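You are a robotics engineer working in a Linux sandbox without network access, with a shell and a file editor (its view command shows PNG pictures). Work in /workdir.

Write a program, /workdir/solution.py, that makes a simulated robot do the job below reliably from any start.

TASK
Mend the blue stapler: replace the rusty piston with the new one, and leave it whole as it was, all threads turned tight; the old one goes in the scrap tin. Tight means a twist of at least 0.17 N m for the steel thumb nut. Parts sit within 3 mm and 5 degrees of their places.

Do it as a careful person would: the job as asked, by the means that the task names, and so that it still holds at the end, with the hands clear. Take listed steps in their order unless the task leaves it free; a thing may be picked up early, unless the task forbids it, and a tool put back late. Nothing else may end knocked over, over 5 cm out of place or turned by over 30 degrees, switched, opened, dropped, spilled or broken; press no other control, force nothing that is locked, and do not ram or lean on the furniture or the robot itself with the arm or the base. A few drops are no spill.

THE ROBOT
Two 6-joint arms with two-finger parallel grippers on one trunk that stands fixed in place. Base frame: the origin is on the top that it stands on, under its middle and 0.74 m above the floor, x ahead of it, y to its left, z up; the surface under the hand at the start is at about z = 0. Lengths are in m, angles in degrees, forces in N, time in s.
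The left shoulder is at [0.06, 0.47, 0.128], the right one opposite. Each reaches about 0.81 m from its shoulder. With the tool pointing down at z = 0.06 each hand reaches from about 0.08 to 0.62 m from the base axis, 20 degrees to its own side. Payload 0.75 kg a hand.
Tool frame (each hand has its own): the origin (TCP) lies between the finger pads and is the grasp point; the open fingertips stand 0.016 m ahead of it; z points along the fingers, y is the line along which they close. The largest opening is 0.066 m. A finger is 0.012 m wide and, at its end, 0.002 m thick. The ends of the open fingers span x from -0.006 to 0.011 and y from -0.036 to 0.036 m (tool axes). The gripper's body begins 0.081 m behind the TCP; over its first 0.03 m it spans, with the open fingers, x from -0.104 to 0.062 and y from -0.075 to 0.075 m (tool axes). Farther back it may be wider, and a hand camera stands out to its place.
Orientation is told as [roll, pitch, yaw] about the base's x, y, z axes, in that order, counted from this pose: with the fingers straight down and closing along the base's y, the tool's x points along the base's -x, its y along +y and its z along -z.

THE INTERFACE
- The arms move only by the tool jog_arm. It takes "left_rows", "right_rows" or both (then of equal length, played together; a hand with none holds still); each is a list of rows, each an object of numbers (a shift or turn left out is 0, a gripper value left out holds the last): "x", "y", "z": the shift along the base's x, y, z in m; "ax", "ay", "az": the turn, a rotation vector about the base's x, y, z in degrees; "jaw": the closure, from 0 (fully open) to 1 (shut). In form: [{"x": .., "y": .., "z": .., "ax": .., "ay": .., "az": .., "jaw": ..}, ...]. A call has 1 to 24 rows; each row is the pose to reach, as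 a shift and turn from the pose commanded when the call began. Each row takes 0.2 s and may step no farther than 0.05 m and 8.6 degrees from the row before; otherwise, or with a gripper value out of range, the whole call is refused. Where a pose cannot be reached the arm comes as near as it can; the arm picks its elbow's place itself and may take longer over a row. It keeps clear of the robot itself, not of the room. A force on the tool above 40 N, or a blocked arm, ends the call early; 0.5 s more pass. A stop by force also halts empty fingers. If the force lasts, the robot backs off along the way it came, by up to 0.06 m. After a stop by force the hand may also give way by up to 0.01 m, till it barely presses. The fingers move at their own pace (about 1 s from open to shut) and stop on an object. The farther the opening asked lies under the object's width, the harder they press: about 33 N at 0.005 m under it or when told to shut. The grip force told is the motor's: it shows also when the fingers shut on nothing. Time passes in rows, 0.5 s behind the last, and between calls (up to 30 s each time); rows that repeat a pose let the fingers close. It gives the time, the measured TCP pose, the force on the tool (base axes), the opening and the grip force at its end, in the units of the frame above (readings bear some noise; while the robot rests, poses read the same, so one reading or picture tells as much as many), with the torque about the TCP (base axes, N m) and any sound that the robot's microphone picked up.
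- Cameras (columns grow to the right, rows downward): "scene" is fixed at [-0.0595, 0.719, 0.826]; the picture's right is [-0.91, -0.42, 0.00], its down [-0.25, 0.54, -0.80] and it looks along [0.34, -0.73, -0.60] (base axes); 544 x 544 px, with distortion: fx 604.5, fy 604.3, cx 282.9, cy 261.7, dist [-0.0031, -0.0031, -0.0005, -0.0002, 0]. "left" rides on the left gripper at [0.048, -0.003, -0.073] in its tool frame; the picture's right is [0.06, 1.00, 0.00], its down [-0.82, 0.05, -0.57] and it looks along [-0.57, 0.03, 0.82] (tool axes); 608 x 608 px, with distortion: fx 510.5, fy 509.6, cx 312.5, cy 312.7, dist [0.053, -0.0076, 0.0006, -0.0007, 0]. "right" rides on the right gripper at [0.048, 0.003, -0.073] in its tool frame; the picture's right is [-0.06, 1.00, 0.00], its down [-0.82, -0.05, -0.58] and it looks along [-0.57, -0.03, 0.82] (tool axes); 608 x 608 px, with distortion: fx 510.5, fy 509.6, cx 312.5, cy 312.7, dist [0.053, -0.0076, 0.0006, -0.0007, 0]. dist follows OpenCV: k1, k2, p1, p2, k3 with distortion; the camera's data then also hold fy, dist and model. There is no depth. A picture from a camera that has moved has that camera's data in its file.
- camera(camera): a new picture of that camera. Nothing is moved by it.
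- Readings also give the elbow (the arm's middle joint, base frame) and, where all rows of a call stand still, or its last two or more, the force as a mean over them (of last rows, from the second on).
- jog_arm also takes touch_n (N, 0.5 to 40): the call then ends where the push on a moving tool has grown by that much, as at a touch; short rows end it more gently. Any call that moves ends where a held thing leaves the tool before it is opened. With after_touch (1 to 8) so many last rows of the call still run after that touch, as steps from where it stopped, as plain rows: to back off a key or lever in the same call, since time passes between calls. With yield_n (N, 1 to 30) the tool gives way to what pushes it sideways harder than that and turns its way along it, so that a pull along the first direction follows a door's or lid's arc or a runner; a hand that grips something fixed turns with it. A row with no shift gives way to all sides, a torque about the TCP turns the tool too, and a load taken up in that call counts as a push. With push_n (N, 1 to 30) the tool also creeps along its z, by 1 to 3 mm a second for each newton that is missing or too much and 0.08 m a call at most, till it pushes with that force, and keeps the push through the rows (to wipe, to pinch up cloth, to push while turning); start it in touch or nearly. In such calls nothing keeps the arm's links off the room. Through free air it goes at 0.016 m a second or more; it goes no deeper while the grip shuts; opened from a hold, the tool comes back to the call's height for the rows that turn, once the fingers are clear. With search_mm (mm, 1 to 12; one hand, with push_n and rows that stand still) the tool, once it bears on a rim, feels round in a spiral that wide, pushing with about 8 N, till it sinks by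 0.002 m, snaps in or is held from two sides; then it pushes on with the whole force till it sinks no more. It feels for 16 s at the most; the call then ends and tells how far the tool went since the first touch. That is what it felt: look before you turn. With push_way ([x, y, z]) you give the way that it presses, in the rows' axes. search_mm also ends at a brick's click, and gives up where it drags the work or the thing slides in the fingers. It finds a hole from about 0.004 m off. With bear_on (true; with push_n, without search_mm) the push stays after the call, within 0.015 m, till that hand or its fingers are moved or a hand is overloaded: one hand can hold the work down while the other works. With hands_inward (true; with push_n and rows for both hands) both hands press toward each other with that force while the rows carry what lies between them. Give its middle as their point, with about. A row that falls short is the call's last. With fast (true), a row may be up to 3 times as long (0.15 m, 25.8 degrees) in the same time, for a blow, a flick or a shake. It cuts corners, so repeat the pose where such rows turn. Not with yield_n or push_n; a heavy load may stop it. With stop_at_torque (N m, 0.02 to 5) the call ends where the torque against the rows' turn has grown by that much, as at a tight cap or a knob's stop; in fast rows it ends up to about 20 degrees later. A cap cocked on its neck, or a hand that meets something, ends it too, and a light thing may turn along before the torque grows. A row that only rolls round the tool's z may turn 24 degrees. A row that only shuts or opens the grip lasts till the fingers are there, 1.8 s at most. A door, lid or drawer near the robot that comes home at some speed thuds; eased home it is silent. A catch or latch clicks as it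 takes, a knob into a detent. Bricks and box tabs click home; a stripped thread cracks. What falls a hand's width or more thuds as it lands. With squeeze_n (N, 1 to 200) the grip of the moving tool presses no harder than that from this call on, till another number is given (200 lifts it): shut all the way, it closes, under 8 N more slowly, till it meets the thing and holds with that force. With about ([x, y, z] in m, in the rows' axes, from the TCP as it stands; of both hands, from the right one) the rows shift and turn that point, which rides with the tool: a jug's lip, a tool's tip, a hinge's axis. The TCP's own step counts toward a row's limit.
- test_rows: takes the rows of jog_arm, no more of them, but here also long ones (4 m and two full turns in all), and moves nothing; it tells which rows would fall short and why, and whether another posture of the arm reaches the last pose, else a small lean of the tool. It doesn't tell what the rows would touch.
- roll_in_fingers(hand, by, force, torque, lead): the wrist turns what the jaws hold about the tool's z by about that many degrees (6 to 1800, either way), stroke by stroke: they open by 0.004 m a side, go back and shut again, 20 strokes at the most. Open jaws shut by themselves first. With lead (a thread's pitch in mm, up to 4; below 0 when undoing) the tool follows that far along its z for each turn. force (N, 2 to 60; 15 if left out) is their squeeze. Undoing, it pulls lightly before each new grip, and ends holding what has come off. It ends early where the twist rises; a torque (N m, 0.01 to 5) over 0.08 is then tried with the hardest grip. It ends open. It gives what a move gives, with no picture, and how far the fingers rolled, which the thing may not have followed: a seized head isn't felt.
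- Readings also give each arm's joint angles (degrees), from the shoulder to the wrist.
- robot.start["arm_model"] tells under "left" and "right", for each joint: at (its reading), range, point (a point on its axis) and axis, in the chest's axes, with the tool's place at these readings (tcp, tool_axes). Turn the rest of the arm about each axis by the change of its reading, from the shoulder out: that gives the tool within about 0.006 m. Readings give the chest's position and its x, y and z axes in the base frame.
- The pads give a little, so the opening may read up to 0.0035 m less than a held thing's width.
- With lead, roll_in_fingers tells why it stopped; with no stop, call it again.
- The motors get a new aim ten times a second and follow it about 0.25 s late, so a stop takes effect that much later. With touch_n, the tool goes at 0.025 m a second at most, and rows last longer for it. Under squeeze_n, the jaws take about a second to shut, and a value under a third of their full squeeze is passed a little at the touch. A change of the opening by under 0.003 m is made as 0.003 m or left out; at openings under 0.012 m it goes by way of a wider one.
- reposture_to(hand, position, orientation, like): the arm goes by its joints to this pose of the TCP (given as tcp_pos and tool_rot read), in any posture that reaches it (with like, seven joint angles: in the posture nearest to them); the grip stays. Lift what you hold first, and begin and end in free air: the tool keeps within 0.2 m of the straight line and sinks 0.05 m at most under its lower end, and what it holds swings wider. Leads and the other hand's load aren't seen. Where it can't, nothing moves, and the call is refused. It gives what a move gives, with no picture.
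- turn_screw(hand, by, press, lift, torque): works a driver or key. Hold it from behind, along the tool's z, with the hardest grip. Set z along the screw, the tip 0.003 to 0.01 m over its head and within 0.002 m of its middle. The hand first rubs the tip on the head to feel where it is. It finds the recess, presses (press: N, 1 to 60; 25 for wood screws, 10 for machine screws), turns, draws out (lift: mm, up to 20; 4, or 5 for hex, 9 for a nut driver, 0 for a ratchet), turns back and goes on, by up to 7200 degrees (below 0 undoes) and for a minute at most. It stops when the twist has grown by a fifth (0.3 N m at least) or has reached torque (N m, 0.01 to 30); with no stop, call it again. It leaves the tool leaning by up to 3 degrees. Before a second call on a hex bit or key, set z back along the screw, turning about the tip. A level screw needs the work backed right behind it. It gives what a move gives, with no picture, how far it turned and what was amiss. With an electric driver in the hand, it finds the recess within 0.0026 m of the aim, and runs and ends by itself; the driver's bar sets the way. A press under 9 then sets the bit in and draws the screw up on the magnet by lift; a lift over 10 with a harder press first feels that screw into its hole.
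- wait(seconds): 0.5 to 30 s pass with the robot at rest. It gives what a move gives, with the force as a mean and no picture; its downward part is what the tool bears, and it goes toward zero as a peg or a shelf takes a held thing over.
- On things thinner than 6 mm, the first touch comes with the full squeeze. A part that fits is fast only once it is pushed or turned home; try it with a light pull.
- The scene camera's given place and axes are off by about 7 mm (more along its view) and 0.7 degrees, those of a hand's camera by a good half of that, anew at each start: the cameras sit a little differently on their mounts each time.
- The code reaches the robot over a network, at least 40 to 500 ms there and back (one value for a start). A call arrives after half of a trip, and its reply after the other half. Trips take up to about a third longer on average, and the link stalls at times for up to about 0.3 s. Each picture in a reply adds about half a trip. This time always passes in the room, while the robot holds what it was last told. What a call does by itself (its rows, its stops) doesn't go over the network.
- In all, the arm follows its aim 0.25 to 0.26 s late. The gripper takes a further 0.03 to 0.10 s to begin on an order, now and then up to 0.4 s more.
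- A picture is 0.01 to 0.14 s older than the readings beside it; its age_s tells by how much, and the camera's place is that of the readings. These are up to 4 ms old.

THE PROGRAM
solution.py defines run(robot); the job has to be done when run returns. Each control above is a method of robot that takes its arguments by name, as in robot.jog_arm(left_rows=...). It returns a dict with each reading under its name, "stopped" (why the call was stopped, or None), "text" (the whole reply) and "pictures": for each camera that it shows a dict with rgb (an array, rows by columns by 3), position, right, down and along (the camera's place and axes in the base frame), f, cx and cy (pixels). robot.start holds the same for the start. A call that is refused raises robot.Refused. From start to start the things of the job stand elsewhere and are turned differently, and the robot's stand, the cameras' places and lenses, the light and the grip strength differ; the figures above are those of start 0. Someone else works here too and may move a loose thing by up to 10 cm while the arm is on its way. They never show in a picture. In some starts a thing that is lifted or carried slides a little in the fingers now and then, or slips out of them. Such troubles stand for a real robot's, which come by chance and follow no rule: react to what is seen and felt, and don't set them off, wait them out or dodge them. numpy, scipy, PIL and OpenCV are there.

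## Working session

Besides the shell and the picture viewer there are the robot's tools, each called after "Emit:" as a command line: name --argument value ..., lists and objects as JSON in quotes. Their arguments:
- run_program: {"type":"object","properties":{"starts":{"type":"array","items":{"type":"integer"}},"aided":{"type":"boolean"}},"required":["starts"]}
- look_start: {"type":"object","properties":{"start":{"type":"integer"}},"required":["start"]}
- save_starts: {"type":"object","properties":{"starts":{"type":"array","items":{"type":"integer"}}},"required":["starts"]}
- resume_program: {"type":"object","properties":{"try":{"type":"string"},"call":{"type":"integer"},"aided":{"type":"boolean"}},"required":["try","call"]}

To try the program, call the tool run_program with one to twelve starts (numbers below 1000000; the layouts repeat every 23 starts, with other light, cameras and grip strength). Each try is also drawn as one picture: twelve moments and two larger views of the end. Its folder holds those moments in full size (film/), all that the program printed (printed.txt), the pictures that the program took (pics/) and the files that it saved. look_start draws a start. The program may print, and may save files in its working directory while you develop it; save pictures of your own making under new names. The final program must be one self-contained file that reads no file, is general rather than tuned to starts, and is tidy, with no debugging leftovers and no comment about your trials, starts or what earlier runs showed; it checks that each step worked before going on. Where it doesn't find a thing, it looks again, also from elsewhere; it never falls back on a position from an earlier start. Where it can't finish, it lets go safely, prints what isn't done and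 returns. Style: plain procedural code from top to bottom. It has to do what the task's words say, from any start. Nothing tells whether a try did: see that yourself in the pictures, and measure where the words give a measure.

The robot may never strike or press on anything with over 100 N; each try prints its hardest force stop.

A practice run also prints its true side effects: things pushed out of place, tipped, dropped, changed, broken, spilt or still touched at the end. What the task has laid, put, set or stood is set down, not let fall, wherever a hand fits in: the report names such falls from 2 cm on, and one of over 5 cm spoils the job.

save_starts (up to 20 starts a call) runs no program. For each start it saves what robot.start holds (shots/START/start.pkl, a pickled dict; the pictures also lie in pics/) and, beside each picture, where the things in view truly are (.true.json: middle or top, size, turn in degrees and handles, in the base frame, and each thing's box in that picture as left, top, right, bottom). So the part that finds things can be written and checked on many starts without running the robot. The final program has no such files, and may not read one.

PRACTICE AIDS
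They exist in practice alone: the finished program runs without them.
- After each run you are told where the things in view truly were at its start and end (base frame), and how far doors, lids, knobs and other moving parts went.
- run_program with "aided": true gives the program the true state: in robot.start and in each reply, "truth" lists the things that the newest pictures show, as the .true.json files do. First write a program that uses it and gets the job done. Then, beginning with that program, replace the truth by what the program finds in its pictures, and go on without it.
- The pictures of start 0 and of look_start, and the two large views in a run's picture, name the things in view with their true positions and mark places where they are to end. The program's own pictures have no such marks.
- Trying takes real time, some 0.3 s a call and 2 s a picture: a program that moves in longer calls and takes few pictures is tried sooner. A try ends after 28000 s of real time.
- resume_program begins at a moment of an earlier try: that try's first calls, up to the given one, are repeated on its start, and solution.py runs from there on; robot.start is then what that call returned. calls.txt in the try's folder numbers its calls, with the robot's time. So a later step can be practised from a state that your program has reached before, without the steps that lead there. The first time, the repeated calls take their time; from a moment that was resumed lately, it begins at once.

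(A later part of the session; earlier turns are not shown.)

Emit:
run_program --starts '[101,102,103,104,105,106,107,108,109,110,111,112]' --aided true

```text
start 101: the program ran to its end; ended at 802 s after 608 calls; force stops 0; side effects: none; picture: runs/026_start101/film.png
truly, at the start (base frame, m): new piston middle [0.36, -0.289, 0.062], turned -90.0 degrees; stapler head cover middle [0.32, -0.03, 0.169], turned -90.0 degrees; steel thumb nut middle [0.32, 0.004, 0.188], turned -90.0 degrees; steel thumb nut middle [0.32, -0.064, 0.188], turned -90.0 degrees; scrap tin top [0.225, -0.315, 0.016], turned -90.0 degrees; scrap tin middle [0.225, -0.315, 0.025], turned -90.0 degrees; clamped air stapler middle [0.32, -0.099, 0.103], turned -90.0 degrees; seat foam middle [0.48, 0.6, 0.032]; service board middle [0.3, -0.08, 0.031], turned -90.0 degrees; bare seat pad middle [0.48, 0.6, 0.008], turned -94.0 degrees; stapler leaflet middle [0.586, -0.12, 0.133], turned -90.0 degrees; staple strip middle [0.57, -0.364, 0.009], turned -88.0 degrees
truly, at the end (base frame, m): stapler head cover middle [0.32, -0.03, 0.169], turned -90.0 degrees; steel thumb nut middle [0.32, 0.004, 0.188], turned 78.0 degrees; steel thumb nut middle [0.32, -0.064, 0.188], turned -128.0 degrees; rusty piston middle [0.223, -0.304, 0.034], turned 59.0 degrees; scrap tin top [0.225, -0.315, 0.016], turned -90.0 degrees; clamped air stapler middle [0.32, -0.099, 0.103], turned -90.0 degrees; service board middle [0.3, -0.08, 0.031], turned -90.0 degrees; stapler leaflet middle [0.586, -0.12, 0.133], turned -90.0 degrees; scrap tin middle [0.225, -0.315, 0.025], turned -90.0 degrees; seat foam middle [0.48, 0.6, 0.032]; tape measure middle [0.576, 0.166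, 0.033], turned -107.0 degrees; bare seat pad middle [0.48, 0.6, 0.008], turned -94.0 degrees
.00/46 stapl:1.00/23 cover:1.00/41 near:0.93/59 OK play [ 1.  -0.2 -0.3] proud 0.4 -0.6 -0.1 0.1 -0.1
#581 t777   settled in 1 err [ 0.3 -0.  -1.8] give [ 0.  -1.6 -0.2 -0.  -0.1  0. ]
#582 t779   shut near nut 17  tips [ -1.1 -34.5 183.8] lean [-0.2 -0.4] w 24.1 F [0.9, 1.3, 5.4]
   ! 583 jog_arm 780.1 ['stopped in row 5 (right hand): the torque grew by the amount asked; the commanded pose is now the measured one']
#583 t780   roll 330 q6 -110.6 lead 0.00 twist -0.05 tips [ -2.2 -34.2 183.8] lean [-0.3 -0.4] w 23.9 F [-0.6, -1.6, 4.7]
#583 t780   > tighten near nut
#588 t784    fit board:0.98/44 stapl:0.85/26 cover:0.68/46 farn:1.00/39 near:1.00/61 OK play [0.2 0.  0.2] proud 0.4 -0.6 -0.1 0.1 0.4
#589 t786    settled in 1 err [ 0.5 -0.8 -1.4] give [ 0.  -1.8 -0.1  0.1 -0.2  0. ]
#590 t787    shut near nut 200  tips [ -0.9 -34.8 185.1] lean [-0.  0.] w 23.3 F [2.1, 3.2, 9.1]
#591 t788    roll 3 q6 -18.0 lead 0.62 twist 0.10 tips [ -0.9 -34.8 185.1] lean [ 0. -0.] w 23.3 F [-1.2, -0.9, -0.5]
#592 t788    roll 3 q6 -15.2 lead 0.81 twist 0.17 tips [ -0.9 -34.8 185.1] lean [ 0. -0.] w 23.3 F [1.0, 1.0, 2.6]
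#593 t789    roll 3 q6 -12.4 lead 1.01 twist 0.16 tips [ -0.9 -34.8 185.1] lean [0.1 0. ] w 23.3 F [-0.7, -1.3, 0.1]
#594 t790    roll 3 q6 -9.7 lead 1.40 twist 0.27 tips [ -0.9 -34.8 185.1] lean [0.1 0. ] w 23.3 F [-0.4, 1.4, 1.4]
#595 t791    roll 3 q6 -6.8 lead 1.41 twist 0.23 tips [ -1.  -34.8 185.1] lean [-0.   0.1] w 23.3 F [1.1, 1.9, 1.9]
#596 t792    roll 3 q6 -4.0 lead 1.68 twist 0.26 tips [ -1.  -34.8 185. ] lean [0.1 0. ] w 23.3 F [0.8, 2.2, 3.2]
#600 t794    fit board:1.00/49 stapl:0.97/30 cover:0.62/48 farn:1.00/38 near:1.00/59 OK play [-0.1 -0.   0.3] proud 0.4 -0.6 -0.1 0.1 0.3
#600 t794    settled in 0 err [ 0.1 -1.4 -0.6] give [ 0.  -1.8 -0.1  0.1 -0.2  0. ]
#601 t796    shut near nut 200  tips [ -0.8 -35.3 185.2] lean [ 0.2 -0.1] w 23.3 F [2.6, 4.2, 7.8]
#602 t797    roll 3 q6 -18.3 lead 1.62 twist 0.33 tips [ -0.9 -35.3 185.2] lean [ 0.1 -0.1] w 23.3 F [2.3, 0.7, 2.7]
#603 t798    roll 3 q6 -14.9 lead 1.29 twist 0.35 tips [ -1.  -35.3 185.3] lean [ 0.2 -0.1] w 23.5 F [-0.5, 0.3, 0.4]
#604 t798   < tighten near nut True tips [ -1.  -35.4 185.3] lean [ 0.1 -0.1] w 33.6 F [-2.2, -2.7, -1.3]
#608 t802   fit board:1.00/57 stapl:0.94/33 cover:0.76/61 farn:1.00/9 near:1.00/49 OK play [-0.1  0.1  0.3] proud 0.4 -0.6 -0.1 0.1 0.3
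#608 t802  < screw_on near nut  tips [ -1.3 -35.8 214.1] lean [0.4 0.2] w 33.6 F [-1.8, -1.6, -1.8]
CHECKPOINT s9 608

start 102: the program ran to its end; ended at 958 s after 547 calls; force stops 0; side effects: none; picture: runs/026_start102/film.png
truly, at the start (base frame, m): new piston middle [0.36, -0.289, 0.062], turned -90.0 degrees; stapler head cover middle [0.32, -0.03, 0.169], turned -90.0 degrees; steel thumb nut middle [0.32, 0.004, 0.188], turned -90.0 degrees; steel thumb nut middle [0.32, -0.064, 0.188], turned -90.0 degrees; scrap tin top [0.225, -0.315, 0.016], turned -90.0 degrees; scrap tin middle [0.225, -0.315, 0.025], turned -90.0 degrees; clamped air stapler middle [0.32, -0.099, 0.103], turned -90.0 degrees; seat foam middle [0.48, 0.6, 0.032]; service board middle [0.3, -0.08, 0.031], turned -90.0 degrees; bare seat pad middle [0.48, 0.6, 0.008], turned -94.0 degrees; staple strip middle [0.507, -0.46, 0.005], turned -82.0 degrees; stapler leaflet middle [0.614, -0.104, 0.133], turned -84.0 degrees
truly, at the end (base frame, m): stapler head cover middle [0.321, -0.03, 0.169], turned -90.0 degrees; steel thumb nut middle [0.32, 0.004, 0.188], turned 50.0 degrees; steel thumb nut middle [0.32, -0.064, 0.188], turned 46.0 degrees; rusty piston middle [0.223, -0.302, 0.034], turned 57.0 degrees; scrap tin top [0.225, -0.315, 0.016], turned -90.0 degrees; clamped air stapler middle [0.32, -0.099, 0.103], turned -90.0 degrees; service board middle [0.3, -0.08, 0.031], turned -90.0 degrees; stapler leaflet middle [0.614, -0.104, 0.133], turned -84.0 degrees; scrap tin middle [0.225, -0.315, 0.025], turned -90.0 degrees; seat foam middle [0.48, 0.6, 0.032]; tape measure middle [0.517, 0.209, 0.033], turned -93.0 degrees; bare seat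 pad middle [0.48, 0.6, 0.008], turned -94.0 degrees
ard:1.00/47 stapl:1.00/22 cover:0.97/40 near:0.90/61 OK play [ 0.6 -0.7  0. ] proud 0.0 -0.4 -0.0 0.4 0.2
#520 t920   settled in 0 err [ 0.3  0.2 -1.3] give [-0.  -1.7 -0.1 -0.  -0.2 -0.1]
#521 t923   shut near nut 17  tips [ -0.1 -33.8 184.4] lean [ 0. -0.] w 23.8 F [-0.2, 0.5, 1.7]
   ! 522 jog_arm 925.9 ['stopped in row 12 (right hand): the torque grew by the amount asked; the commanded pose is now the measured one']
#522 t926   roll 330 q6 52.1 lead 0.00 twist -0.02 tips [  0.1 -33.6 184.1] lean [ 0.1 -0. ] w 23.9 F [1.0, 1.0, 0.4]
#522 t926   > tighten near nut
#527 t932    fit board:1.00/51 stapl:1.00/26 cover:0.84/49 farn:1.00/41 near:1.00/61 OK play [-0.2 -0.4  0.1] proud 0.0 -0.4 -0.0 0.4 0.1
#528 t934    settled in 1 err [-0.3 -0.6  0. ] give [-0.  -1.7 -0.1  0.  -0.2 -0.1]
#529 t936    shut near nut 200  tips [ -0.4 -34.7 186. ] lean [0.1 0.1] w 23.6 F [0.7, -0.1, 1.9]
#530 t937    roll 3 q6 -17.3 lead 0.55 twist 0.06 tips [ -0.4 -34.7 186. ] lean [0.1 0.1] w 23.6 F [-1.3, -0.1, 1.6]
#531 t938    roll 3 q6 -14.5 lead 0.76 twist 0.13 tips [ -0.4 -34.6 186. ] lean [0.1 0.1] w 23.6 F [-1.4, 0.6, 1.6]
#532 t939    roll 3 q6 -11.6 lead 0.86 twist 0.14 tips [ -0.4 -34.7 186. ] lean [0.1 0.1] w 23.6 F [-0.9, -0.2, 0.9]
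#533 t940    roll 3 q6 -8.7 lead 0.91 twist 0.21 tips [ -0.5 -34.6 186. ] lean [0.2 0.1] w 23.6 F [0.6, -0.2, 1.2]
#534 t941    roll 3 q6 -5.9 lead 1.11 twist 0.24 tips [ -0.5 -34.6 186. ] lean [0.2 0. ] w 23.6 F [0.8, 1.3, 0.8]
#535 t942    roll 3 q6 -2.9 lead 1.11 twist 0.23 tips [ -0.5 -34.6 186. ] lean [0.2 0.1] w 23.6 F [-0.1, -0.5, -0.1]
#539 t946    fit board:1.00/51 stapl:1.00/29 cover:0.92/50 farn:1.00/39 near:1.00/61 OK play [-0.2 -0.3  0.1] proud 0.0 -0.4 -0.0 0.4 0.1
#539 t946    settled in 0 err [ 0.  -1.   0.1] give [-0.  -1.7 -0.1  0.  -0.2 -0.1]
#540 t949    shut near nut 200  tips [ -0.4 -34.8 185.8] lean [0.2 0. ] w 23.6 F [0.5, 0.4, 1.8]
#541 t950    roll 3 q6 -18.1 lead 1.29 twist 0.29 tips [ -0.4 -34.8 185.8] lean [ 0.2 -0. ] w 23.6 F [-0.3, -0.6, 1.0]
#542 t951    roll 3 q6 -15.3 lead 1.49 twist 0.33 tips [ -0.4 -34.8 185.8] lean [ 0.2 -0.1] w 23.6 F [0.3, -1.1, 1.3]
#543 t952   < tighten near nut True tips [ -0.4 -34.8 185.7] lean [0.2 0. ] w 34.6 F [0.8, 0.9, 0.7]
#547 t957   fit board:1.00/57 stapl:0.97/31 cover:0.97/66 farn:1.00/22 near:1.00/52 OK play [-0.2 -0.3  0.1] proud 0.0 -0.4 0.0 0.5 0.2
#547 t957  < screw_on near nut  tips [ -1.1 -35.4 213.7] lean [0.4 0.3] w 34.6 F [-2.2, -3.8, -2.1]
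CHECKPOINT s9 547

start 103: the program ran to its end; ended at 764 s after 574 calls; force stops 0; side effects: none; picture: runs/026_start103/film.png
truly, at the start (base frame, m): new piston middle [0.36, -0.289, 0.062], turned -90.0 degrees; stapler head cover middle [0.32, -0.03, 0.169], turned -90.0 degrees; steel thumb nut middle [0.32, 0.004, 0.188], turned -90.0 degrees; steel thumb nut middle [0.32, -0.064, 0.188], turned -90.0 degrees; scrap tin top [0.225, -0.315, 0.016], turned -90.0 degrees; scrap tin middle [0.225, -0.315, 0.025], turned -90.0 degrees; clamped air stapler middle [0.32, -0.099, 0.103], turned -90.0 degrees; seat foam middle [0.48, 0.6, 0.032]; bare seat pad middle [0.48, 0.6, 0.008], turned -94.0 degrees; service board middle [0.3, -0.08, 0.031], turned -90.0 degrees
truly, at the end (base frame, m): stapler head cover middle [0.32, -0.031, 0.169], turned -90.0 degrees; steel thumb nut middle [0.319, 0.004, 0.188], turned -169.0 degrees; steel thumb nut middle [0.319, -0.064, 0.188], turned 41.0 degrees; rusty piston middle [0.223, -0.303, 0.034], turned 60.0 degrees; scrap tin top [0.225, -0.315, 0.016], turned -90.0 degrees; clamped air stapler middle [0.319, -0.099, 0.103], turned -90.0 degrees; service board middle [0.3, -0.08, 0.031], turned -90.0 degrees; stapler leaflet middle [0.582, -0.076, 0.133], turned -87.0 degrees; scrap tin middle [0.225, -0.315, 0.025], turned -90.0 degrees; seat foam middle [0.48, 0.6, 0.032]; bare seat pad middle [0.48, 0.6, 0.008], turned -94.0 degrees; tape measure middle [0.534, 0.213, 0.033], turned -105.0 degrees
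1  1.9] give [-0.1 -1.6 -0.2  0.1 -0.  -0.1]
#544 t736   shut near nut 17  tips [ -0.4 -33.4 187.6] lean [ 0.1 -0. ] w 23.8 F [-0.6, 2.1, 0.9]
   ! 545 jog_arm 738.6 ['stopped in row 12 (right hand): the torque grew by the amount asked; the commanded pose is now the measured one']
#545 t739   roll 330 q6 54.2 lead 0.00 twist -0.07 tips [ -1.3 -33.5 187.2] lean [-0.1 -0.1] w 24.0 F [-2.0, -2.4, -0.5]
#545 t739   > tighten near nut
#550 t743    fit board:1.00/45 stapl:1.00/28 cover:0.82/47 farn:0.96/40 near:1.00/61 OK play [-0.9 -0.8  0.2] proud 0.1 -0.4 0.1 0.5 -0.1
#553 t746    settled in 3 err [-0.1 -0.9 -1.1] give [ 0.  -1.7 -0.4  0.1 -0.1  0. ]
#554 t747    shut near nut 200  tips [ -0.7 -34.  184.4] lean [-0.2 -0.3] w 23.5 F [1.5, 3.6, 2.9]
#555 t748    roll 3 q6 -16.8 lead 0.52 twist 0.08 tips [ -0.7 -33.9 184.4] lean [-0.2 -0.3] w 23.5 F [-0.8, -1.2, -0.1]
#556 t749    roll 3 q6 -14.3 lead 1.00 twist 0.11 tips [ -0.8 -33.9 184.4] lean [-0.2 -0.3] w 23.5 F [-0.3, 1.0, 0.6]
#557 t750    roll 3 q6 -11.4 lead 1.11 twist 0.12 tips [ -0.8 -34.  184.4] lean [-0.3 -0.3] w 23.5 F [-0.3, -1.8, 0.2]
#558 t750    roll 3 q6 -8.4 lead 1.09 twist 0.18 tips [ -0.9 -33.9 184.4] lean [-0.2 -0.2] w 23.5 F [-1.1, -2.9, -0.2]
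#559 t751    roll 3 q6 -5.5 lead 1.26 twist 0.24 tips [ -0.8 -34.1 184.4] lean [-0.2 -0.3] w 23.2 F [-0.3, -0.9, 0.3]
#560 t752    roll 3 q6 -2.4 lead 1.15 twist 0.20 tips [ -0.9 -33.9 184.3] lean [-0.2 -0.3] w 23.5 F [2.2, 2.7, 2.7]
#564 t755    fit board:1.00/47 stapl:1.00/29 cover:0.87/49 farn:0.94/40 near:1.00/60 OK play [-1.1 -0.7  0.2] proud 0.1 -0.4 0.2 0.6 -0.0
#565 t756    settled in 1 err [-0.4 -0.3  0.2] give [ 0.  -1.7 -0.3  0.1 -0.1  0. ]
#566 t757    shut near nut 200  tips [ -0.1 -33.8 185.8] lean [-0.  -0.2] w 23.5 F [1.2, 0.5, 0.6]
#567 t758    roll 3 q6 -17.9 lead 1.31 twist 0.27 tips [ -0.3 -33.8 185.8] lean [-0.1 -0.2] w 23.5 F [0.0, -2.1, 0.6]
#568 t759    roll 3 q6 -14.8 lead 1.18 twist 0.30 tips [ -0.3 -33.8 185.8] lean [-0.1 -0.2] w 23.5 F [-1.1, -3.3, 0.5]
#569 t760    roll 3 q6 -12.2 lead 1.66 twist 0.39 tips [ -0.2 -33.7 185.8] lean [-0.  -0.2] w 23.5 F [-1.9, -2.0, 0.3]
#570 t761   < tighten near nut True tips [ -1.4 -33.3 185.9] lean [-0.4  0. ] w 34.3 F [0.6, -0.2, 0.1]
#574 t764   fit board:1.00/58 stapl:1.00/31 cover:0.97/67 farn:0.56/13 near:1.00/52 OK play [-1.  -0.7  0.2] proud 0.1 -0.4 0.2 0.6 -0.0
#574 t764  < screw_on near nut  tips [ -2.4 -33.3 214.2] lean [-0.4  0.4] w 34.3 F [0.5, 1.3, 1.6]
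CHECKPOINT s9 574

start 104: the program ran to its end; ended at 749 s after 549 calls; force stops 0; side effects: none; picture: runs/026_start104/film.png
truly, at the start (base frame, m): new piston middle [0.36, -0.289, 0.062], turned -90.0 degrees; stapler head cover middle [0.32, -0.03, 0.169], turned -90.0 degrees; steel thumb nut middle [0.32, 0.004, 0.188], turned -90.0 degrees; steel thumb nut middle [0.32, -0.064, 0.188], turned -90.0 degrees; scrap tin top [0.225, -0.315, 0.016], turned -90.0 degrees; clamped air stapler middle [0.32, -0.099, 0.103], turned -90.0 degrees; scrap tin middle [0.225, -0.315, 0.025], turned -90.0 degrees; service board middle [0.3, -0.08, 0.031], turned -90.0 degrees; seat foam middle [0.48, 0.6, 0.032]; bare seat pad middle [0.48, 0.6, 0.008], turned -94.0 degrees; stapler leaflet middle [0.586, -0.095, 0.133], turned -95.0 degrees
truly, at the end (base frame, m): stapler head cover middle [0.319, -0.031, 0.169], turned -89.0 degrees; steel thumb nut middle [0.318, 0.003, 0.188], turned 69.0 degrees; steel thumb nut middle [0.319, -0.065, 0.188], turned 46.0 degrees; rusty piston middle [0.224, -0.302, 0.034], turned 120.0 degrees; scrap tin top [0.225, -0.315, 0.016], turned -90.0 degrees; clamped air stapler middle [0.319, -0.1, 0.103], turned -90.0 degrees; service board middle [0.3, -0.08, 0.031], turned -90.0 degrees; stapler leaflet middle [0.586, -0.095, 0.133], turned -95.0 degrees; scrap tin middle [0.225, -0.315, 0.025], turned -90.0 degrees; seat foam middle [0.48, 0.6, 0.032]; bare seat pad middle [0.48, 0.6, 0.008], turned -94.0 degrees; tape measure middle [0.583, 0.219, 0.033], turned -86.0 degrees
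roll 330 q6 164.2 lead 0.75 twist 0.04 tips [ -0.4 -34.6 189.6] lean [-0.1  0. ] w 23.9 F [1.5, 1.9, 6.4]
#520 t706   fit board:1.00/47 stapl:0.96/23 cover:0.98/43 farn:0.00/4 near:0.88/59 OK play [-0.7 -0.8  0.3] proud -0.0 -0.4 0.0 0.1 2.3
#520 t706   settled in 0 err [ 0.3 -0.1  0. ] give [ 0.1 -1.9 -0.4  0.   0.   0. ]
#521 t708   shut near nut 17  tips [ -0.4 -34.5 188. ] lean [-0.1  0. ] w 24.2 F [-0.1, -1.5, -3.1]
#522 t712   roll 330 q6 164.5 lead 0.75 twist 0.01 tips [ -0.2 -34.7 187.1] lean [-0.1 -0.1] w 24.2 F [-0.5, 0.6, -0.1]
#526 t718   fit board:1.00/47 stapl:1.00/22 cover:0.98/45 farn:0.00/5 near:0.92/59 OK play [-0.4 -1.1  0.3] proud -0.0 -0.4 0.0 0.1 1.4
#526 t718   settled in 0 err [-0.5  0.4  0.1] give [ 0.1 -1.9 -0.4  0.   0.   0. ]
#527 t720   shut near nut 17  tips [ -0.6 -34.6 187.3] lean [-0.  -0.2] w 23.9 F [0.3, 0.5, 0.0]
#528 t723   roll 330 q6 164.3 lead 0.67 twist 0.03 tips [ -0.7 -34.6 186.5] lean [ 0.  -0.3] w 23.9 F [1.2, -0.9, 0.0]
#532 t729   fit board:1.00/47 stapl:1.00/22 cover:1.00/44 farn:0.40/5 near:0.93/59 OK play [-0.6 -1.   0.4] proud -0.0 -0.4 0.0 0.1 0.5
#532 t729   settled in 0 err [-0.6  1.   0.9] give [ 0.1 -1.9 -0.4  0.   0.   0. ]
#533 t731   shut near nut 17  tips [ -0.6 -34.5 186.7] lean [ 0.1 -0.1] w 23.9 F [0.8, 0.1, -2.0]
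   ! 534 jog_arm 734.7 ['stopped in row 13 (right hand): the torque grew by the amount asked; the commanded pose is now the measured one']
#534 t735   roll 330 q6 93.2 lead 0.00 twist -0.10 tips [ -3.3 -32.8 186.4] lean [-0.1 -0.1] w 23.9 F [-2.3, 0.0, 1.9]
#534 t735   > tighten near nut
#539 t739    fit board:1.00/48 stapl:0.89/27 cover:0.83/48 farn:1.00/39 near:0.98/60 OK play [-1.3 -0.8  0.4] proud -0.0 -0.4 0.0 0.1 0.2
#541 t742    settled in 2 err [-1.1 -0.2 -0. ] give [-0.  -1.7 -0.4  0.   0.  -0. ]
#542 t743    shut near nut 200  tips [ -0.4 -34.8 185.6] lean [0.1 0.2] w 23.4 F [2.6, 0.6, 0.4]
#543 t744    roll 3 q6 -17.9 lead 1.19 twist 0.29 tips [ -0.4 -34.8 185.7] lean [0.1 0.1] w 23.4 F [0.6, -1.3, 0.0]
#544 t744    roll 3 q6 -14.9 lead 1.20 twist 0.30 tips [ -0.5 -34.9 185.7] lean [0.  0.1] w 23.4 F [-0.5, -1.7, -0.2]
#545 t746   < tighten near nut True tips [ -0.8 -34.8 185.7] lean [ 0.1 -0. ] w 34.3 F [-0.2, -0.7, -0.5]
#549 t749   fit board:1.00/56 stapl:0.91/32 cover:0.97/61 farn:1.00/20 near:1.00/49 OK play [-1.4 -0.7  0.4] proud -0.0 -0.4 0.0 0.1 0.2
#549 t749  < screw_on near nut  tips [ -1.4 -35.3 216. ] lean [0.3 0.4] w 34.3 F [-2.1, -3.0, -1.2]
CHECKPOINT s9 549

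start 105: the program ran to its end; ended at 957 s after 556 calls; force stops 0; side effects: none; picture: runs/026_start105/film.png
truly, at the start (base frame, m): new piston middle [0.41, -0.289, 0.062], turned -90.0 degrees; stapler head cover middle [0.37, -0.03, 0.169], turned -90.0 degrees; steel thumb nut middle [0.37, 0.004, 0.188], turned -90.0 degrees; steel thumb nut middle [0.37, -0.064, 0.188], turned -90.0 degrees; scrap tin top [0.275, -0.315, 0.016], turned -90.0 degrees; scrap tin middle [0.275, -0.315, 0.025], turned -90.0 degrees; clamped air stapler middle [0.37, -0.099, 0.103], turned -90.0 degrees; service board middle [0.35, -0.08, 0.031], turned -90.0 degrees; seat foam middle [0.53, 0.6, 0.032]; bare seat pad middle [0.53, 0.6, 0.008], turned -94.0 degrees
truly, at the end (base frame, m): stapler head cover middle [0.37, -0.03, 0.169], turned -90.0 degrees; steel thumb nut middle [0.37, 0.005, 0.188], turned 61.0 degrees; steel thumb nut middle [0.369, -0.063, 0.188], turned 24.0 degrees; rusty piston middle [0.274, -0.303, 0.034], turned 122.0 degrees; clamped air stapler middle [0.369, -0.098, 0.103], turned -90.0 degrees; service board middle [0.35, -0.08, 0.031], turned -90.0 degrees; stapler leaflet middle [0.641, -0.103, 0.133], turned -90.0 degrees; scrap tin middle [0.275, -0.315, 0.025], turned -90.0 degrees; tape measure middle [0.557, 0.209, 0.033], turned -88.0 degrees; seat foam middle [0.53, 0.6, 0.032]; bare seat pad middle [0.53, 0.6, 0.008], turned -94.0 degrees
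r:1.00/40 farn:1.00/1 near:0.97/61 OK play [-0.   0.6 -0.3] proud -0.0 -0.6 0.1 0.7 0.5
#528 t919   settled in 1 err [ 0.1 -0.1 -0.8] give [ 0.  -1.4 -0.4 -0.   0.2 -0. ]
#529 t921   shut near nut 17  tips [ -0.6 -34.  185.3] lean [-0.  0.] w 23.7 F [4.7, 6.2, 9.4]
   ! 530 jog_arm 924.0 ['stopped in row 12 (right hand): the torque grew by the amount asked; the commanded pose is now the measured one']
#530 t924   roll 330 q6 69.2 lead 0.00 twist -0.17 tips [ -6.6 -32.1 184.9] lean [-0.6 -0.3] w 23.0 F [-5.6, -2.5, 4.0]
#530 t924   > tighten near nut
#535 t930    fit board:1.00/44 stapl:1.00/26 cover:0.77/48 farn:0.96/41 near:1.00/61 OK play [-0.6  0.6 -0.2] proud -0.0 -0.6 0.1 0.6 0.4
#537 t933    settled in 2 err [-0.6 -0.2 -1. ] give [-0.  -1.5 -0.5  0.1  0.1 -0.1]
#538 t935    shut near nut 200  tips [ -0.8 -34.1 185.3] lean [0.  0.1] w 23.7 F [3.4, 2.8, 3.2]
#539 t936    roll 3 q6 -18.4 lead 1.59 twist 0.30 tips [ -0.6 -33.9 185.3] lean [0.1 0.1] w 23.7 F [3.7, 3.5, 5.4]
#540 t937    roll 3 q6 -15.1 lead 1.26 twist 0.24 tips [ -0.6 -33.8 185.3] lean [0.2 0. ] w 24.0 F [-0.7, -2.8, 0.1]
#541 t938    roll 3 q6 -11.8 lead 0.97 twist 0.23 tips [ -0.8 -34.3 185.3] lean [ 0.2 -0.1] w 23.7 F [-2.3, -4.5, -0.3]
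#542 t939    roll 3 q6 -8.8 lead 0.96 twist 0.13 tips [ -0.7 -34.1 185.2] lean [ 0.2 -0. ] w 23.7 F [2.8, 4.1, 9.4]
#543 t940    roll 3 q6 -6.0 lead 1.15 twist 0.21 tips [ -0.7 -34.1 185.2] lean [ 0.2 -0. ] w 23.7 F [-0.4, -0.3, -0.6]
#544 t941    roll 3 q6 -3.1 lead 1.24 twist 0.28 tips [ -0.8 -34.2 185.3] lean [ 0.2 -0.1] w 23.4 F [-2.1, -2.3, 0.5]
#548 t945    fit board:1.00/49 stapl:1.00/25 cover:0.87/53 farn:1.00/40 near:1.00/61 OK play [-0.7  0.8 -0.2] proud -0.0 -0.6 0.1 0.6 0.4
#548 t945    settled in 0 err [-0.5 -0.1 -1. ] give [-0.  -1.5 -0.5  0.1  0.1 -0.1]
#549 t948    shut near nut 200  tips [ -0.5 -34.  184.6] lean [0.2 0.1] w 23.7 F [-1.5, -2.0, -0.2]
#550 t949    roll 3 q6 -18.5 lead 1.79 twist 0.34 tips [ -0.5 -34.3 184.7] lean [ 0.1 -0.1] w 23.7 F [-3.4, -5.1, -2.5]
#551 t950    roll 3 q6 -15.4 lead 1.68 twist 0.29 tips [ -0.5 -34.2 184.6] lean [ 0.1 -0. ] w 24.0 F [1.2, 0.7, 2.0]
#552 t952   < tighten near nut True tips [ -0.5 -34.3 184.8] lean [ 0.2 -0.1] w 33.9 F [-2.7, -4.4, -3.0]
#556 t956   fit board:1.00/53 stapl:0.97/30 cover:0.99/69 farn:1.00/10 near:1.00/54 OK play [-0.7  0.9 -0.2] proud -0.0 -0.6 0.1 0.6 0.4
#556 t956  < screw_on near nut  tips [ -0.5 -34.1 211.1] lean [0.2 0. ] w 33.9 F [-2.5, -3.1, -1.6]
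CHECKPOINT s9 556

start 106: the program ran to its end; ended at 933 s after 547 calls; force stops 0; side effects: none; picture: runs/026_start106/film.png
truly, at the start (base frame, m): new piston middle [0.36, -0.289, 0.062], turned -90.0 degrees; stapler head cover middle [0.32, -0.03, 0.169], turned -90.0 degrees; steel thumb nut middle [0.32, 0.004, 0.188], turned -90.0 degrees; steel thumb nut middle [0.32, -0.064, 0.188], turned -90.0 degrees; scrap tin top [0.225, -0.315, 0.016], turned -90.0 degrees; scrap tin middle [0.225, -0.315, 0.025], turned -90.0 degrees; clamped air stapler middle [0.32, -0.099, 0.103], turned -90.0 degrees; seat foam middle [0.48, 0.6, 0.032]; bare seat pad middle [0.48, 0.6, 0.008], turned -94.0 degrees; service board middle [0.3, -0.08, 0.031], turned -90.0 degrees
truly, at the end (base frame, m): stapler head cover middle [0.319, -0.031, 0.169], turned -90.0 degrees; steel thumb nut middle [0.319, 0.004, 0.188], turned 47.0 degrees; steel thumb nut middle [0.319, -0.064, 0.188], turned 42.0 degrees; rusty piston middle [0.223, -0.305, 0.034], turned 109.0 degrees; clamped air stapler middle [0.319, -0.099, 0.103], turned -90.0 degrees; service board middle [0.3, -0.08, 0.031], turned -90.0 degrees; stapler leaflet middle [0.619, -0.08, 0.133], turned -83.0 degrees; scrap tin middle [0.225, -0.315, 0.025], turned -90.0 degrees; seat foam middle [0.48, 0.6, 0.032]; tape measure middle [0.527, 0.196, 0.033], turned -99.0 degrees; bare seat pad middle [0.48, 0.6, 0.008], turned -94.0 degrees; staple strip middle [0.58, -0.338, 0.009], turned -88.0 degrees
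7  tips [ -0.5 -34.7 187.8] lean [-0.  0.] w 24.1 F [0.5, 2.1, 2.8]
#518 t886   roll 330 q6 164.8 lead 0.49 twist 0.03 tips [ -0.5 -34.6 187. ] lean [ 0.1 -0.2] w 24.1 F [-1.3, -3.5, 0.0]
#522 t892   fit board:1.00/56 stapl:1.00/27 cover:0.98/52 farn:1.00/12 near:0.95/56 OK play [ 0.2 -0.7  0.1] proud 0.0 -0.6 0.2 0.3 1.5
#522 t892   settled in 0 err [-0.7  0.3 -0.6] give [-0.  -1.3 -0.4 -0.  -0.  -0.1]
#523 t895   shut near nut 17  tips [ -0.4 -34.5 186.4] lean [ 0.1 -0.4] w 23.8 F [-0.6, 1.1, 2.5]
#524 t899   roll 330 q6 164.9 lead 0.53 twist 0.04 tips [ -0.6 -34.3 185.9] lean [ 0.1 -0.5] w 23.8 F [2.3, 3.0, 9.1]
#528 t906   fit board:1.00/57 stapl:1.00/28 cover:0.98/51 farn:1.00/11 near:0.95/56 OK play [ 0.2 -0.6  0.1] proud 0.0 -0.6 0.2 0.3 0.6
#528 t906   settled in 0 err [-0.2  0.4 -1.8] give [-0.  -1.3 -0.4 -0.  -0.  -0.1]
#529 t909   shut near nut 17  tips [ -0.4 -34.5 184.1] lean [ 0.2 -0.6] w 23.8 F [-2.2, -4.7, -0.2]
   ! 530 jog_arm 911.9 ['stopped in row 12 (right hand): the torque grew by the amount asked; the commanded pose is now the measured one']
#530 t912   roll 330 q6 55.1 lead 0.00 twist -0.11 tips [ -6.3 -35.3 183.8] lean [-0.7 -1.3] w 23.2 F [-6.1, -8.0, -0.4]
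#530 t912   > tighten near nut
#535 t917    fit board:1.00/52 stapl:0.97/35 cover:0.80/46 farn:1.00/37 near:1.00/56 OK play [-0.6 -0.2  0.1] proud 0.0 -0.6 0.2 0.3 0.3
#536 t920    settled in 1 err [ 1.  -0.  -0.4] give [ 0.  -1.3 -0.4 -0.1  0.  -0.1]
#537 t921    shut near nut 200  tips [ -0.3 -34.2 185.5] lean [-0.1  0. ] w 23.8 F [-1.5, -2.0, 0.8]
#538 t922    roll 3 q6 -17.5 lead 0.75 twist 0.18 tips [ -0.2 -34.  185.4] lean [-0.1  0.1] w 23.7 F [0.3, 1.3, 4.3]
#539 t924    roll 3 q6 -14.8 lead 1.04 twist 0.18 tips [ -0.2 -34.  185.4] lean [-0.1  0. ] w 23.7 F [1.9, 1.2, 2.7]
#540 t925    roll 3 q6 -11.8 lead 1.01 twist 0.22 tips [ -0.2 -34.  185.4] lean [-0.   0.1] w 23.5 F [1.7, 1.0, 2.4]
#541 t926    roll 3 q6 -9.4 lead 1.59 twist 0.28 tips [ -0.2 -34.  185.4] lean [0.  0.1] w 23.5 F [-0.1, -0.7, 2.6]
#542 t927    roll 3 q6 -6.5 lead 1.70 twist 0.33 tips [ -0.2 -33.9 185.4] lean [-0.   0.1] w 23.2 F [0.3, -0.7, 3.1]
#543 t928   < tighten near nut True tips [  0.1 -34.3 185.5] lean [ 0.  -0.1] w 34.3 F [-2.2, -4.7, -2.1]
#547 t932   fit board:0.99/59 stapl:0.97/36 cover:0.97/66 farn:1.00/13 near:1.00/48 OK play [-0.6 -0.1  0.1] proud 0.0 -0.6 0.2 0.3 0.2
#547 t932  < screw_on near nut  tips [  0.6 -34.5 211. ] lean [ 0.2 -0.2] w 34.3 F [-1.2, -1.4, 0.2]
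CHECKPOINT s9 547

start 107: the program ran to its end; ended at 582 s after 347 calls; force stops 0; side effects: none; picture: runs/026_start107/film.png
truly, at the start (base frame, m): new piston middle [0.36, -0.289, 0.062], turned -90.0 degrees; stapler head cover middle [0.32, -0.03, 0.169], turned -90.0 degrees; steel thumb nut middle [0.32, 0.004, 0.188], turned -90.0 degrees; steel thumb nut middle [0.32, -0.064, 0.188], turned -90.0 degrees; scrap tin top [0.225, -0.315, 0.016], turned -90.0 degrees; scrap tin middle [0.225, -0.315, 0.025], turned -90.0 degrees; clamped air stapler middle [0.32, -0.099, 0.103], turned -90.0 degrees; seat foam middle [0.48, 0.6, 0.032]; bare seat pad middle [0.48, 0.6, 0.008], turned -94.0 degrees; service board middle [0.3, -0.08, 0.031], turned -90.0 degrees
truly, at the end (base frame, m): new piston middle [0.319, -0.03, 0.132], turned -90.0 degrees; head valve middle [0.319, -0.03, 0.16], turned -90.0 degrees; stapler head cover middle [0.2, -0.01, 0.024], turned -88.0 degrees; steel thumb nut middle [0.201, -0.099, 0.019], turned 98.0 degrees; steel thumb nut middle [0.201, -0.148, 0.019], turned 82.0 degrees; rusty piston middle [0.223, -0.304, 0.034], turned 57.0 degrees; scrap tin top [0.225, -0.315, 0.016], turned -90.0 degrees; clamped air stapler middle [0.319, -0.099, 0.103], turned -90.0 degrees; scrap tin middle [0.225, -0.315, 0.025], turned -90.0 degrees; service board middle [0.3, -0.08, 0.031], turned -90.0 degrees; stapler leaflet middle [0.603, -0.077, 0.133], turned -94.0 degrees; staple box middle [0.618, -0.367, 0.014], turned -88.0 degrees; staple strip middle [0.622, -0.367, 0.009], turned -89.0 degrees; staple strip middle [0.569, -0.454, 0.005], turned -88.0 degrees; staple strip middle [0.626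, -0.393, 0.009], turned -85.0 degrees; seat foam middle [0.48, 0.6, 0.032]
312 jog_arm 534.5 ['stopped in row 6 (right hand): the held thing left the tool; the commanded pose is now the measured one']
#312 t534  ASTRAY the cover slipped out of the fingers tips [-119.3   22.9  189.6] lean [-0.8 -2. ] w 10.6 F [-1.1, -1.6, -0.6]
Traceback (most recent call last):
  File "solution.py", line 6, in go
    try: steps()
         ~~~~~^^
  File "/workdir/dev/common.py", line 51, in steps
    say('=====',step.__name__,name); step(name); checkpoint('s%d'%k)
                                     ~~~~^^^^^^
  File "core_src", line 1056, in put_on
  File "/workdir/dev/common.py", line 16, in g
    try: r=f(*a,**k)
           ~^^^^^^^^
  File "core_src", line 942, in put_in
  File "core_src", line 651, in travel
  File "/workdir/dev/common.py", line 16, in g
    try: r=f(*a,**k)
           ~^^^^^^^^
  File "core_src", line 578, in move
  File "core_src", line 544, in play
  File "core_src", line 537, in jog
  File "core_src", line 503, in note
core.Astray: the cover slipped out of the fingers
CHECKPOINT astray 312
#315 t538  fit board:1.00/100 stapl:0.75/28 OK play [-1.2 -0.4  0.4] proud 0.2 -0.5
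    T new piston [0.319, -0.03, 0.132] -90.0 0 [0.031, 0.031, 0.084]
    T stapler head cover [0.2, -0.01, 0.024] -88.0 0 [0.09, 0.052, 0.024]
    T steel thumb nut [0.201, -0.099, 0.019] 98.0 0 [0.025, 0.025, 0.014]
    T steel thumb nut [0.201, -0.148, 0.019] 82.0 0 [0.025, 0.025, 0.014]
    T scrap tin None -90.0 None [0.128, 0.088]
    T scrap tin [0.225, -0.315, 0.025] -90.0 0 [0.14, 0.1, 0.025]
#322 t547  fit board:1.00/94 stapl:0.89/36 OK play [-1.2 -0.4  0.4] proud 0.2 -0.5
#327 t554  fit board:0.99/95 stapl:0.87/60 OK play [-1.2 -0.5  0.4] proud 0.2 -0.5
#332 t561  fit board:1.00/77 stapl:0.89/18 OK play [-1.2 -0.6  0.4] proud 0.1 -0.5
#337 t568  fit board:1.00/34 stapl:0.95/21 OK play [-1.2 -0.6  0.4] proud 0.2 -0.5
#342 t575  fit board:1.00/77 stapl:0.96/47 OK play [-1.2 -0.6  0.4] proud 0.2 -0.5
#347 t582  fit board:0.99/174 stapl:0.83/24 OK play [-1.2 -0.6  0.4] proud 0.2 -0.5
    T new piston [0.319, -0.03, 0.132] -90.0 0 [0.031, 0.031, 0.084]
    T head valve [0.319, -0.03, 0.16] -90.0 0 [0.038, 0.038, 0.019]
    T stapler head cover [0.2, -0.01, 0.024] -88.0 0 [0.09, 0.052, 0.024]
    T steel thumb nut [0.201, -0.099, 0.019] 98.0 0 [0.025, 0.025, 0.014]
    T rusty piston [0.223, -0.304, 0.034] 57.0 108 [0.031, 0.031, 0.084]
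    T scrap tin None -90.0 None [0.128, 0.088]
    T scrap tin [0.225, -0.315, 0.025] -90.0 0 [0.14, 0.1, 0.025]

start 108: the program ran to its end; ended at 869 s after 573 calls; force stops 0; side effects: none; picture: runs/026_start108/film.png
truly, at the start (base frame, m): new piston middle [0.36, -0.289, 0.062], turned -90.0 degrees; stapler head cover middle [0.32, -0.03, 0.169], turned -90.0 degrees; steel thumb nut middle [0.32, 0.004, 0.188], turned -90.0 degrees; steel thumb nut middle [0.32, -0.064, 0.188], turned -90.0 degrees; scrap tin top [0.225, -0.315, 0.016], turned -90.0 degrees; scrap tin middle [0.225, -0.315, 0.025], turned -90.0 degrees; clamped air stapler middle [0.32, -0.099, 0.103], turned -90.0 degrees; seat foam middle [0.48, 0.6, 0.032]; bare seat pad middle [0.48, 0.6, 0.008], turned -94.0 degrees; service board middle [0.3, -0.08, 0.031], turned -90.0 degrees; stapler leaflet middle [0.568, -0.08, 0.133], turned -91.0 degrees
truly, at the end (base frame, m): stapler head cover middle [0.32, -0.029, 0.169], turned -90.0 degrees; steel thumb nut middle [0.32, 0.005, 0.188], turned 78.0 degrees; steel thumb nut middle [0.319, -0.063, 0.188], turned -18.0 degrees; rusty piston middle [0.224, -0.302, 0.034], turned 110.0 degrees; scrap tin top [0.225, -0.315, 0.016], turned -90.0 degrees; clamped air stapler middle [0.319, -0.098, 0.103], turned -91.0 degrees; service board middle [0.3, -0.08, 0.031], turned -90.0 degrees; stapler leaflet middle [0.568, -0.08, 0.133], turned -91.0 degrees; scrap tin middle [0.225, -0.315, 0.025], turned -90.0 degrees; seat foam middle [0.48, 0.6, 0.032]; bare seat pad middle [0.48, 0.6, 0.008], turned -94.0 degrees; tape measure middle [0.555, 0.212, 0.033], turned -105.0 degrees
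0.4 -33.7 188.8] lean [ 0.3 -0.1] w 24.1 F [-1.2, -2.7, -0.3]
#546 t830   fit board:0.99/54 stapl:0.96/25 cover:1.00/50 farn:0.38/13 near:0.88/56 OK play [ 0.4  0.9 -0.5] proud -0.0 -0.5 -0.1 0.5 1.7
#546 t830   settled in 0 err [-0.4  1.3  1.7] give [ 0.1 -1.6 -0.3  0.  -0.1  0.1]
#547 t832   shut near nut 17  tips [ -0.1 -33.5 189. ] lean [ 0.3 -0.1] w 23.7 F [-0.6, -2.5, -0.5]
#548 t836   roll 330 q6 164.5 lead 0.92 twist 0.02 tips [ -0.2 -33.4 188.2] lean [ 0.3 -0.1] w 23.7 F [1.3, 0.2, -0.3]
#552 t842   fit board:1.00/53 stapl:0.96/25 cover:0.98/51 farn:0.38/13 near:0.88/55 OK play [ 0.6  1.  -0.6] proud -0.0 -0.5 -0.1 0.5 0.8
#552 t842   settled in 0 err [-0.1  1.4  1.9] give [ 0.1 -1.6 -0.3  0.  -0.1  0.1]
#553 t845   shut near nut 17  tips [ -0.3 -33.6 188.2] lean [ 0.2 -0.1] w 23.7 F [-2.0, -3.0, 0.6]
   ! 554 jog_arm 848.4 ['stopped in row 14 (right hand): the torque grew by the amount asked; the commanded pose is now the measured one']
#554 t848   roll 330 q6 104.8 lead 0.00 twist -0.05 tips [ -4.5 -28.8 187.7] lean [0.1 0.5] w 22.9 F [-3.0, 2.8, -0.8]
#554 t848   > tighten near nut
#559 t854    fit board:1.00/47 stapl:0.94/31 cover:0.57/45 farn:1.00/38 near:1.00/58 OK play [-0.3  1.2 -0.4] proud -0.0 -0.5 -0.1 0.4 0.4
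#561 t857    settled in 2 err [-0.4  0.5 -0.3] give [-0.  -1.5 -0.3  0.1 -0.1  0.1]
#562 t858    shut near nut 200  tips [ -0.4 -33.9 185.4] lean [0.1 0.1] w 23.7 F [-1.2, -2.7, 0.0]
#563 t859    roll 3 q6 -17.2 lead 0.82 twist 0.20 tips [ -0.5 -34.3 185.4] lean [ 0.1 -0.1] w 23.7 F [-1.8, -5.3, -1.1]
#564 t860    roll 3 q6 -14.6 lead 1.17 twist 0.18 tips [ -0.6 -34.3 185.4] lean [-0.1 -0.1] w 23.7 F [-0.2, -3.4, 0.0]
#565 t861    roll 3 q6 -11.6 lead 1.23 twist 0.18 tips [ -0.7 -34.4 185.4] lean [ 0.  -0.1] w 23.5 F [1.2, 0.3, 1.6]
#566 t862    roll 3 q6 -8.8 lead 1.36 twist 0.28 tips [ -0.7 -34.4 185.4] lean [-0.  -0.1] w 23.3 F [-1.6, -4.4, 0.1]
#567 t863    roll 3 q6 -5.7 lead 1.29 twist 0.37 tips [ -0.5 -34.2 185.4] lean [ 0.2 -0.1] w 23.3 F [1.0, 0.4, 1.1]
#568 t864    roll 3 q6 -3.1 lead 1.74 twist 0.37 tips [ -0.6 -34.2 185.4] lean [ 0.  -0.1] w 23.5 F [0.6, -3.5, -0.1]
#569 t865   < tighten near nut True tips [ -0.7 -34.8 185.8] lean [-0.  -0.2] w 34.4 F [-2.5, -4.5, -1.8]
#573 t868   fit board:1.00/64 stapl:0.97/36 cover:0.90/67 farn:1.00/5 near:1.00/47 OK play [-0.4  1.3 -0.4] proud -0.0 -0.5 -0.1 0.4 0.4
#573 t868  < screw_on near nut  tips [ -1.7 -35.4 213.3] lean [0. 0.] w 34.4 F [-3.5, -4.3, -2.4]
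CHECKPOINT s9 573

start 109: the program ran to its end; ended at 721 s after 498 calls; force stops 0; side effects: none; picture: runs/026_start109/film.png
truly, at the start (base frame, m): new piston middle [0.41, -0.289, 0.062], turned -90.0 degrees; stapler head cover middle [0.37, -0.03, 0.169], turned -90.0 degrees; steel thumb nut middle [0.37, 0.004, 0.188], turned -90.0 degrees; steel thumb nut middle [0.37, -0.064, 0.188], turned -90.0 degrees; scrap tin top [0.275, -0.315, 0.016], turned -90.0 degrees; clamped air stapler middle [0.37, -0.099, 0.103], turned -90.0 degrees; scrap tin middle [0.275, -0.315, 0.025], turned -90.0 degrees; service board middle [0.35, -0.08, 0.031], turned -90.0 degrees; seat foam middle [0.53, 0.6, 0.032]; bare seat pad middle [0.53, 0.6, 0.008], turned -94.0 degrees
truly, at the end (base frame, m): stapler head cover middle [0.369, -0.032, 0.169], turned -89.0 degrees; steel thumb nut middle [0.368, 0.003, 0.188], turned 83.0 degrees; steel thumb nut middle [0.272, -0.219, 0.019], turned 85.0 degrees; rusty piston middle [0.274, -0.304, 0.034], turned 58.0 degrees; scrap tin top [0.275, -0.315, 0.016], turned -90.0 degrees; clamped air stapler middle [0.369, -0.1, 0.103], turned -90.0 degrees; scrap tin middle [0.275, -0.315, 0.025], turned -90.0 degrees; service board middle [0.35, -0.08, 0.031], turned -90.0 degrees; stapler leaflet middle [0.639, -0.084, 0.133], turned -91.0 degrees; staple strip middle [0.663, -0.373, 0.009], turned -93.0 degrees; staple box middle [0.661, -0.398, 0.014], turned -95.0 degrees; staple strip middle [0.597, -0.521, 0.005], turned -104.0 degrees; seat foam middle [0.53, 0.6, 0.032]; bare seat pad middle [0.53, 0.6, 0.008], turned -94.0 degrees
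 3.4, 3.4]
#456 t672   < tighten far nut True tips [ -0.5  33.8 184.8] lean [5.6 8.5] w 33.4 F [0.6, 0.4, 0.8]
#460 t675   fit board:1.00/46 cover:0.80/55 farn:0.98/47 OK play [-0.6 -0.9  1.3] proud 0.3 -0.6 0.1 0.3
#460 t675  < screw_on far nut  tips [ -0.   34.2 214. ] lean [6.5 9.6] w 33.4 F [-3.1, -6.8, -3.3]
CHECKPOINT s8 460
#460 t675  ===== put_on near nut
#460 t675  > come_to near nut
#464 t681   fit board:0.92/38 stapl:0.40/10 OK play [-0.8 -0.9  1.2] proud 0.3 -0.6 0.1 0.3
#464 t681   lying near nut False [-0.3  0.   0.  -0. ] [0.02] [46.] 
#464 t681  ASTRAY the near nut is not where it was tips [-120.7 -113.3   57.2] lean [0.5 0.6] w 33.4 F [0.2, 0.1, 2.5]
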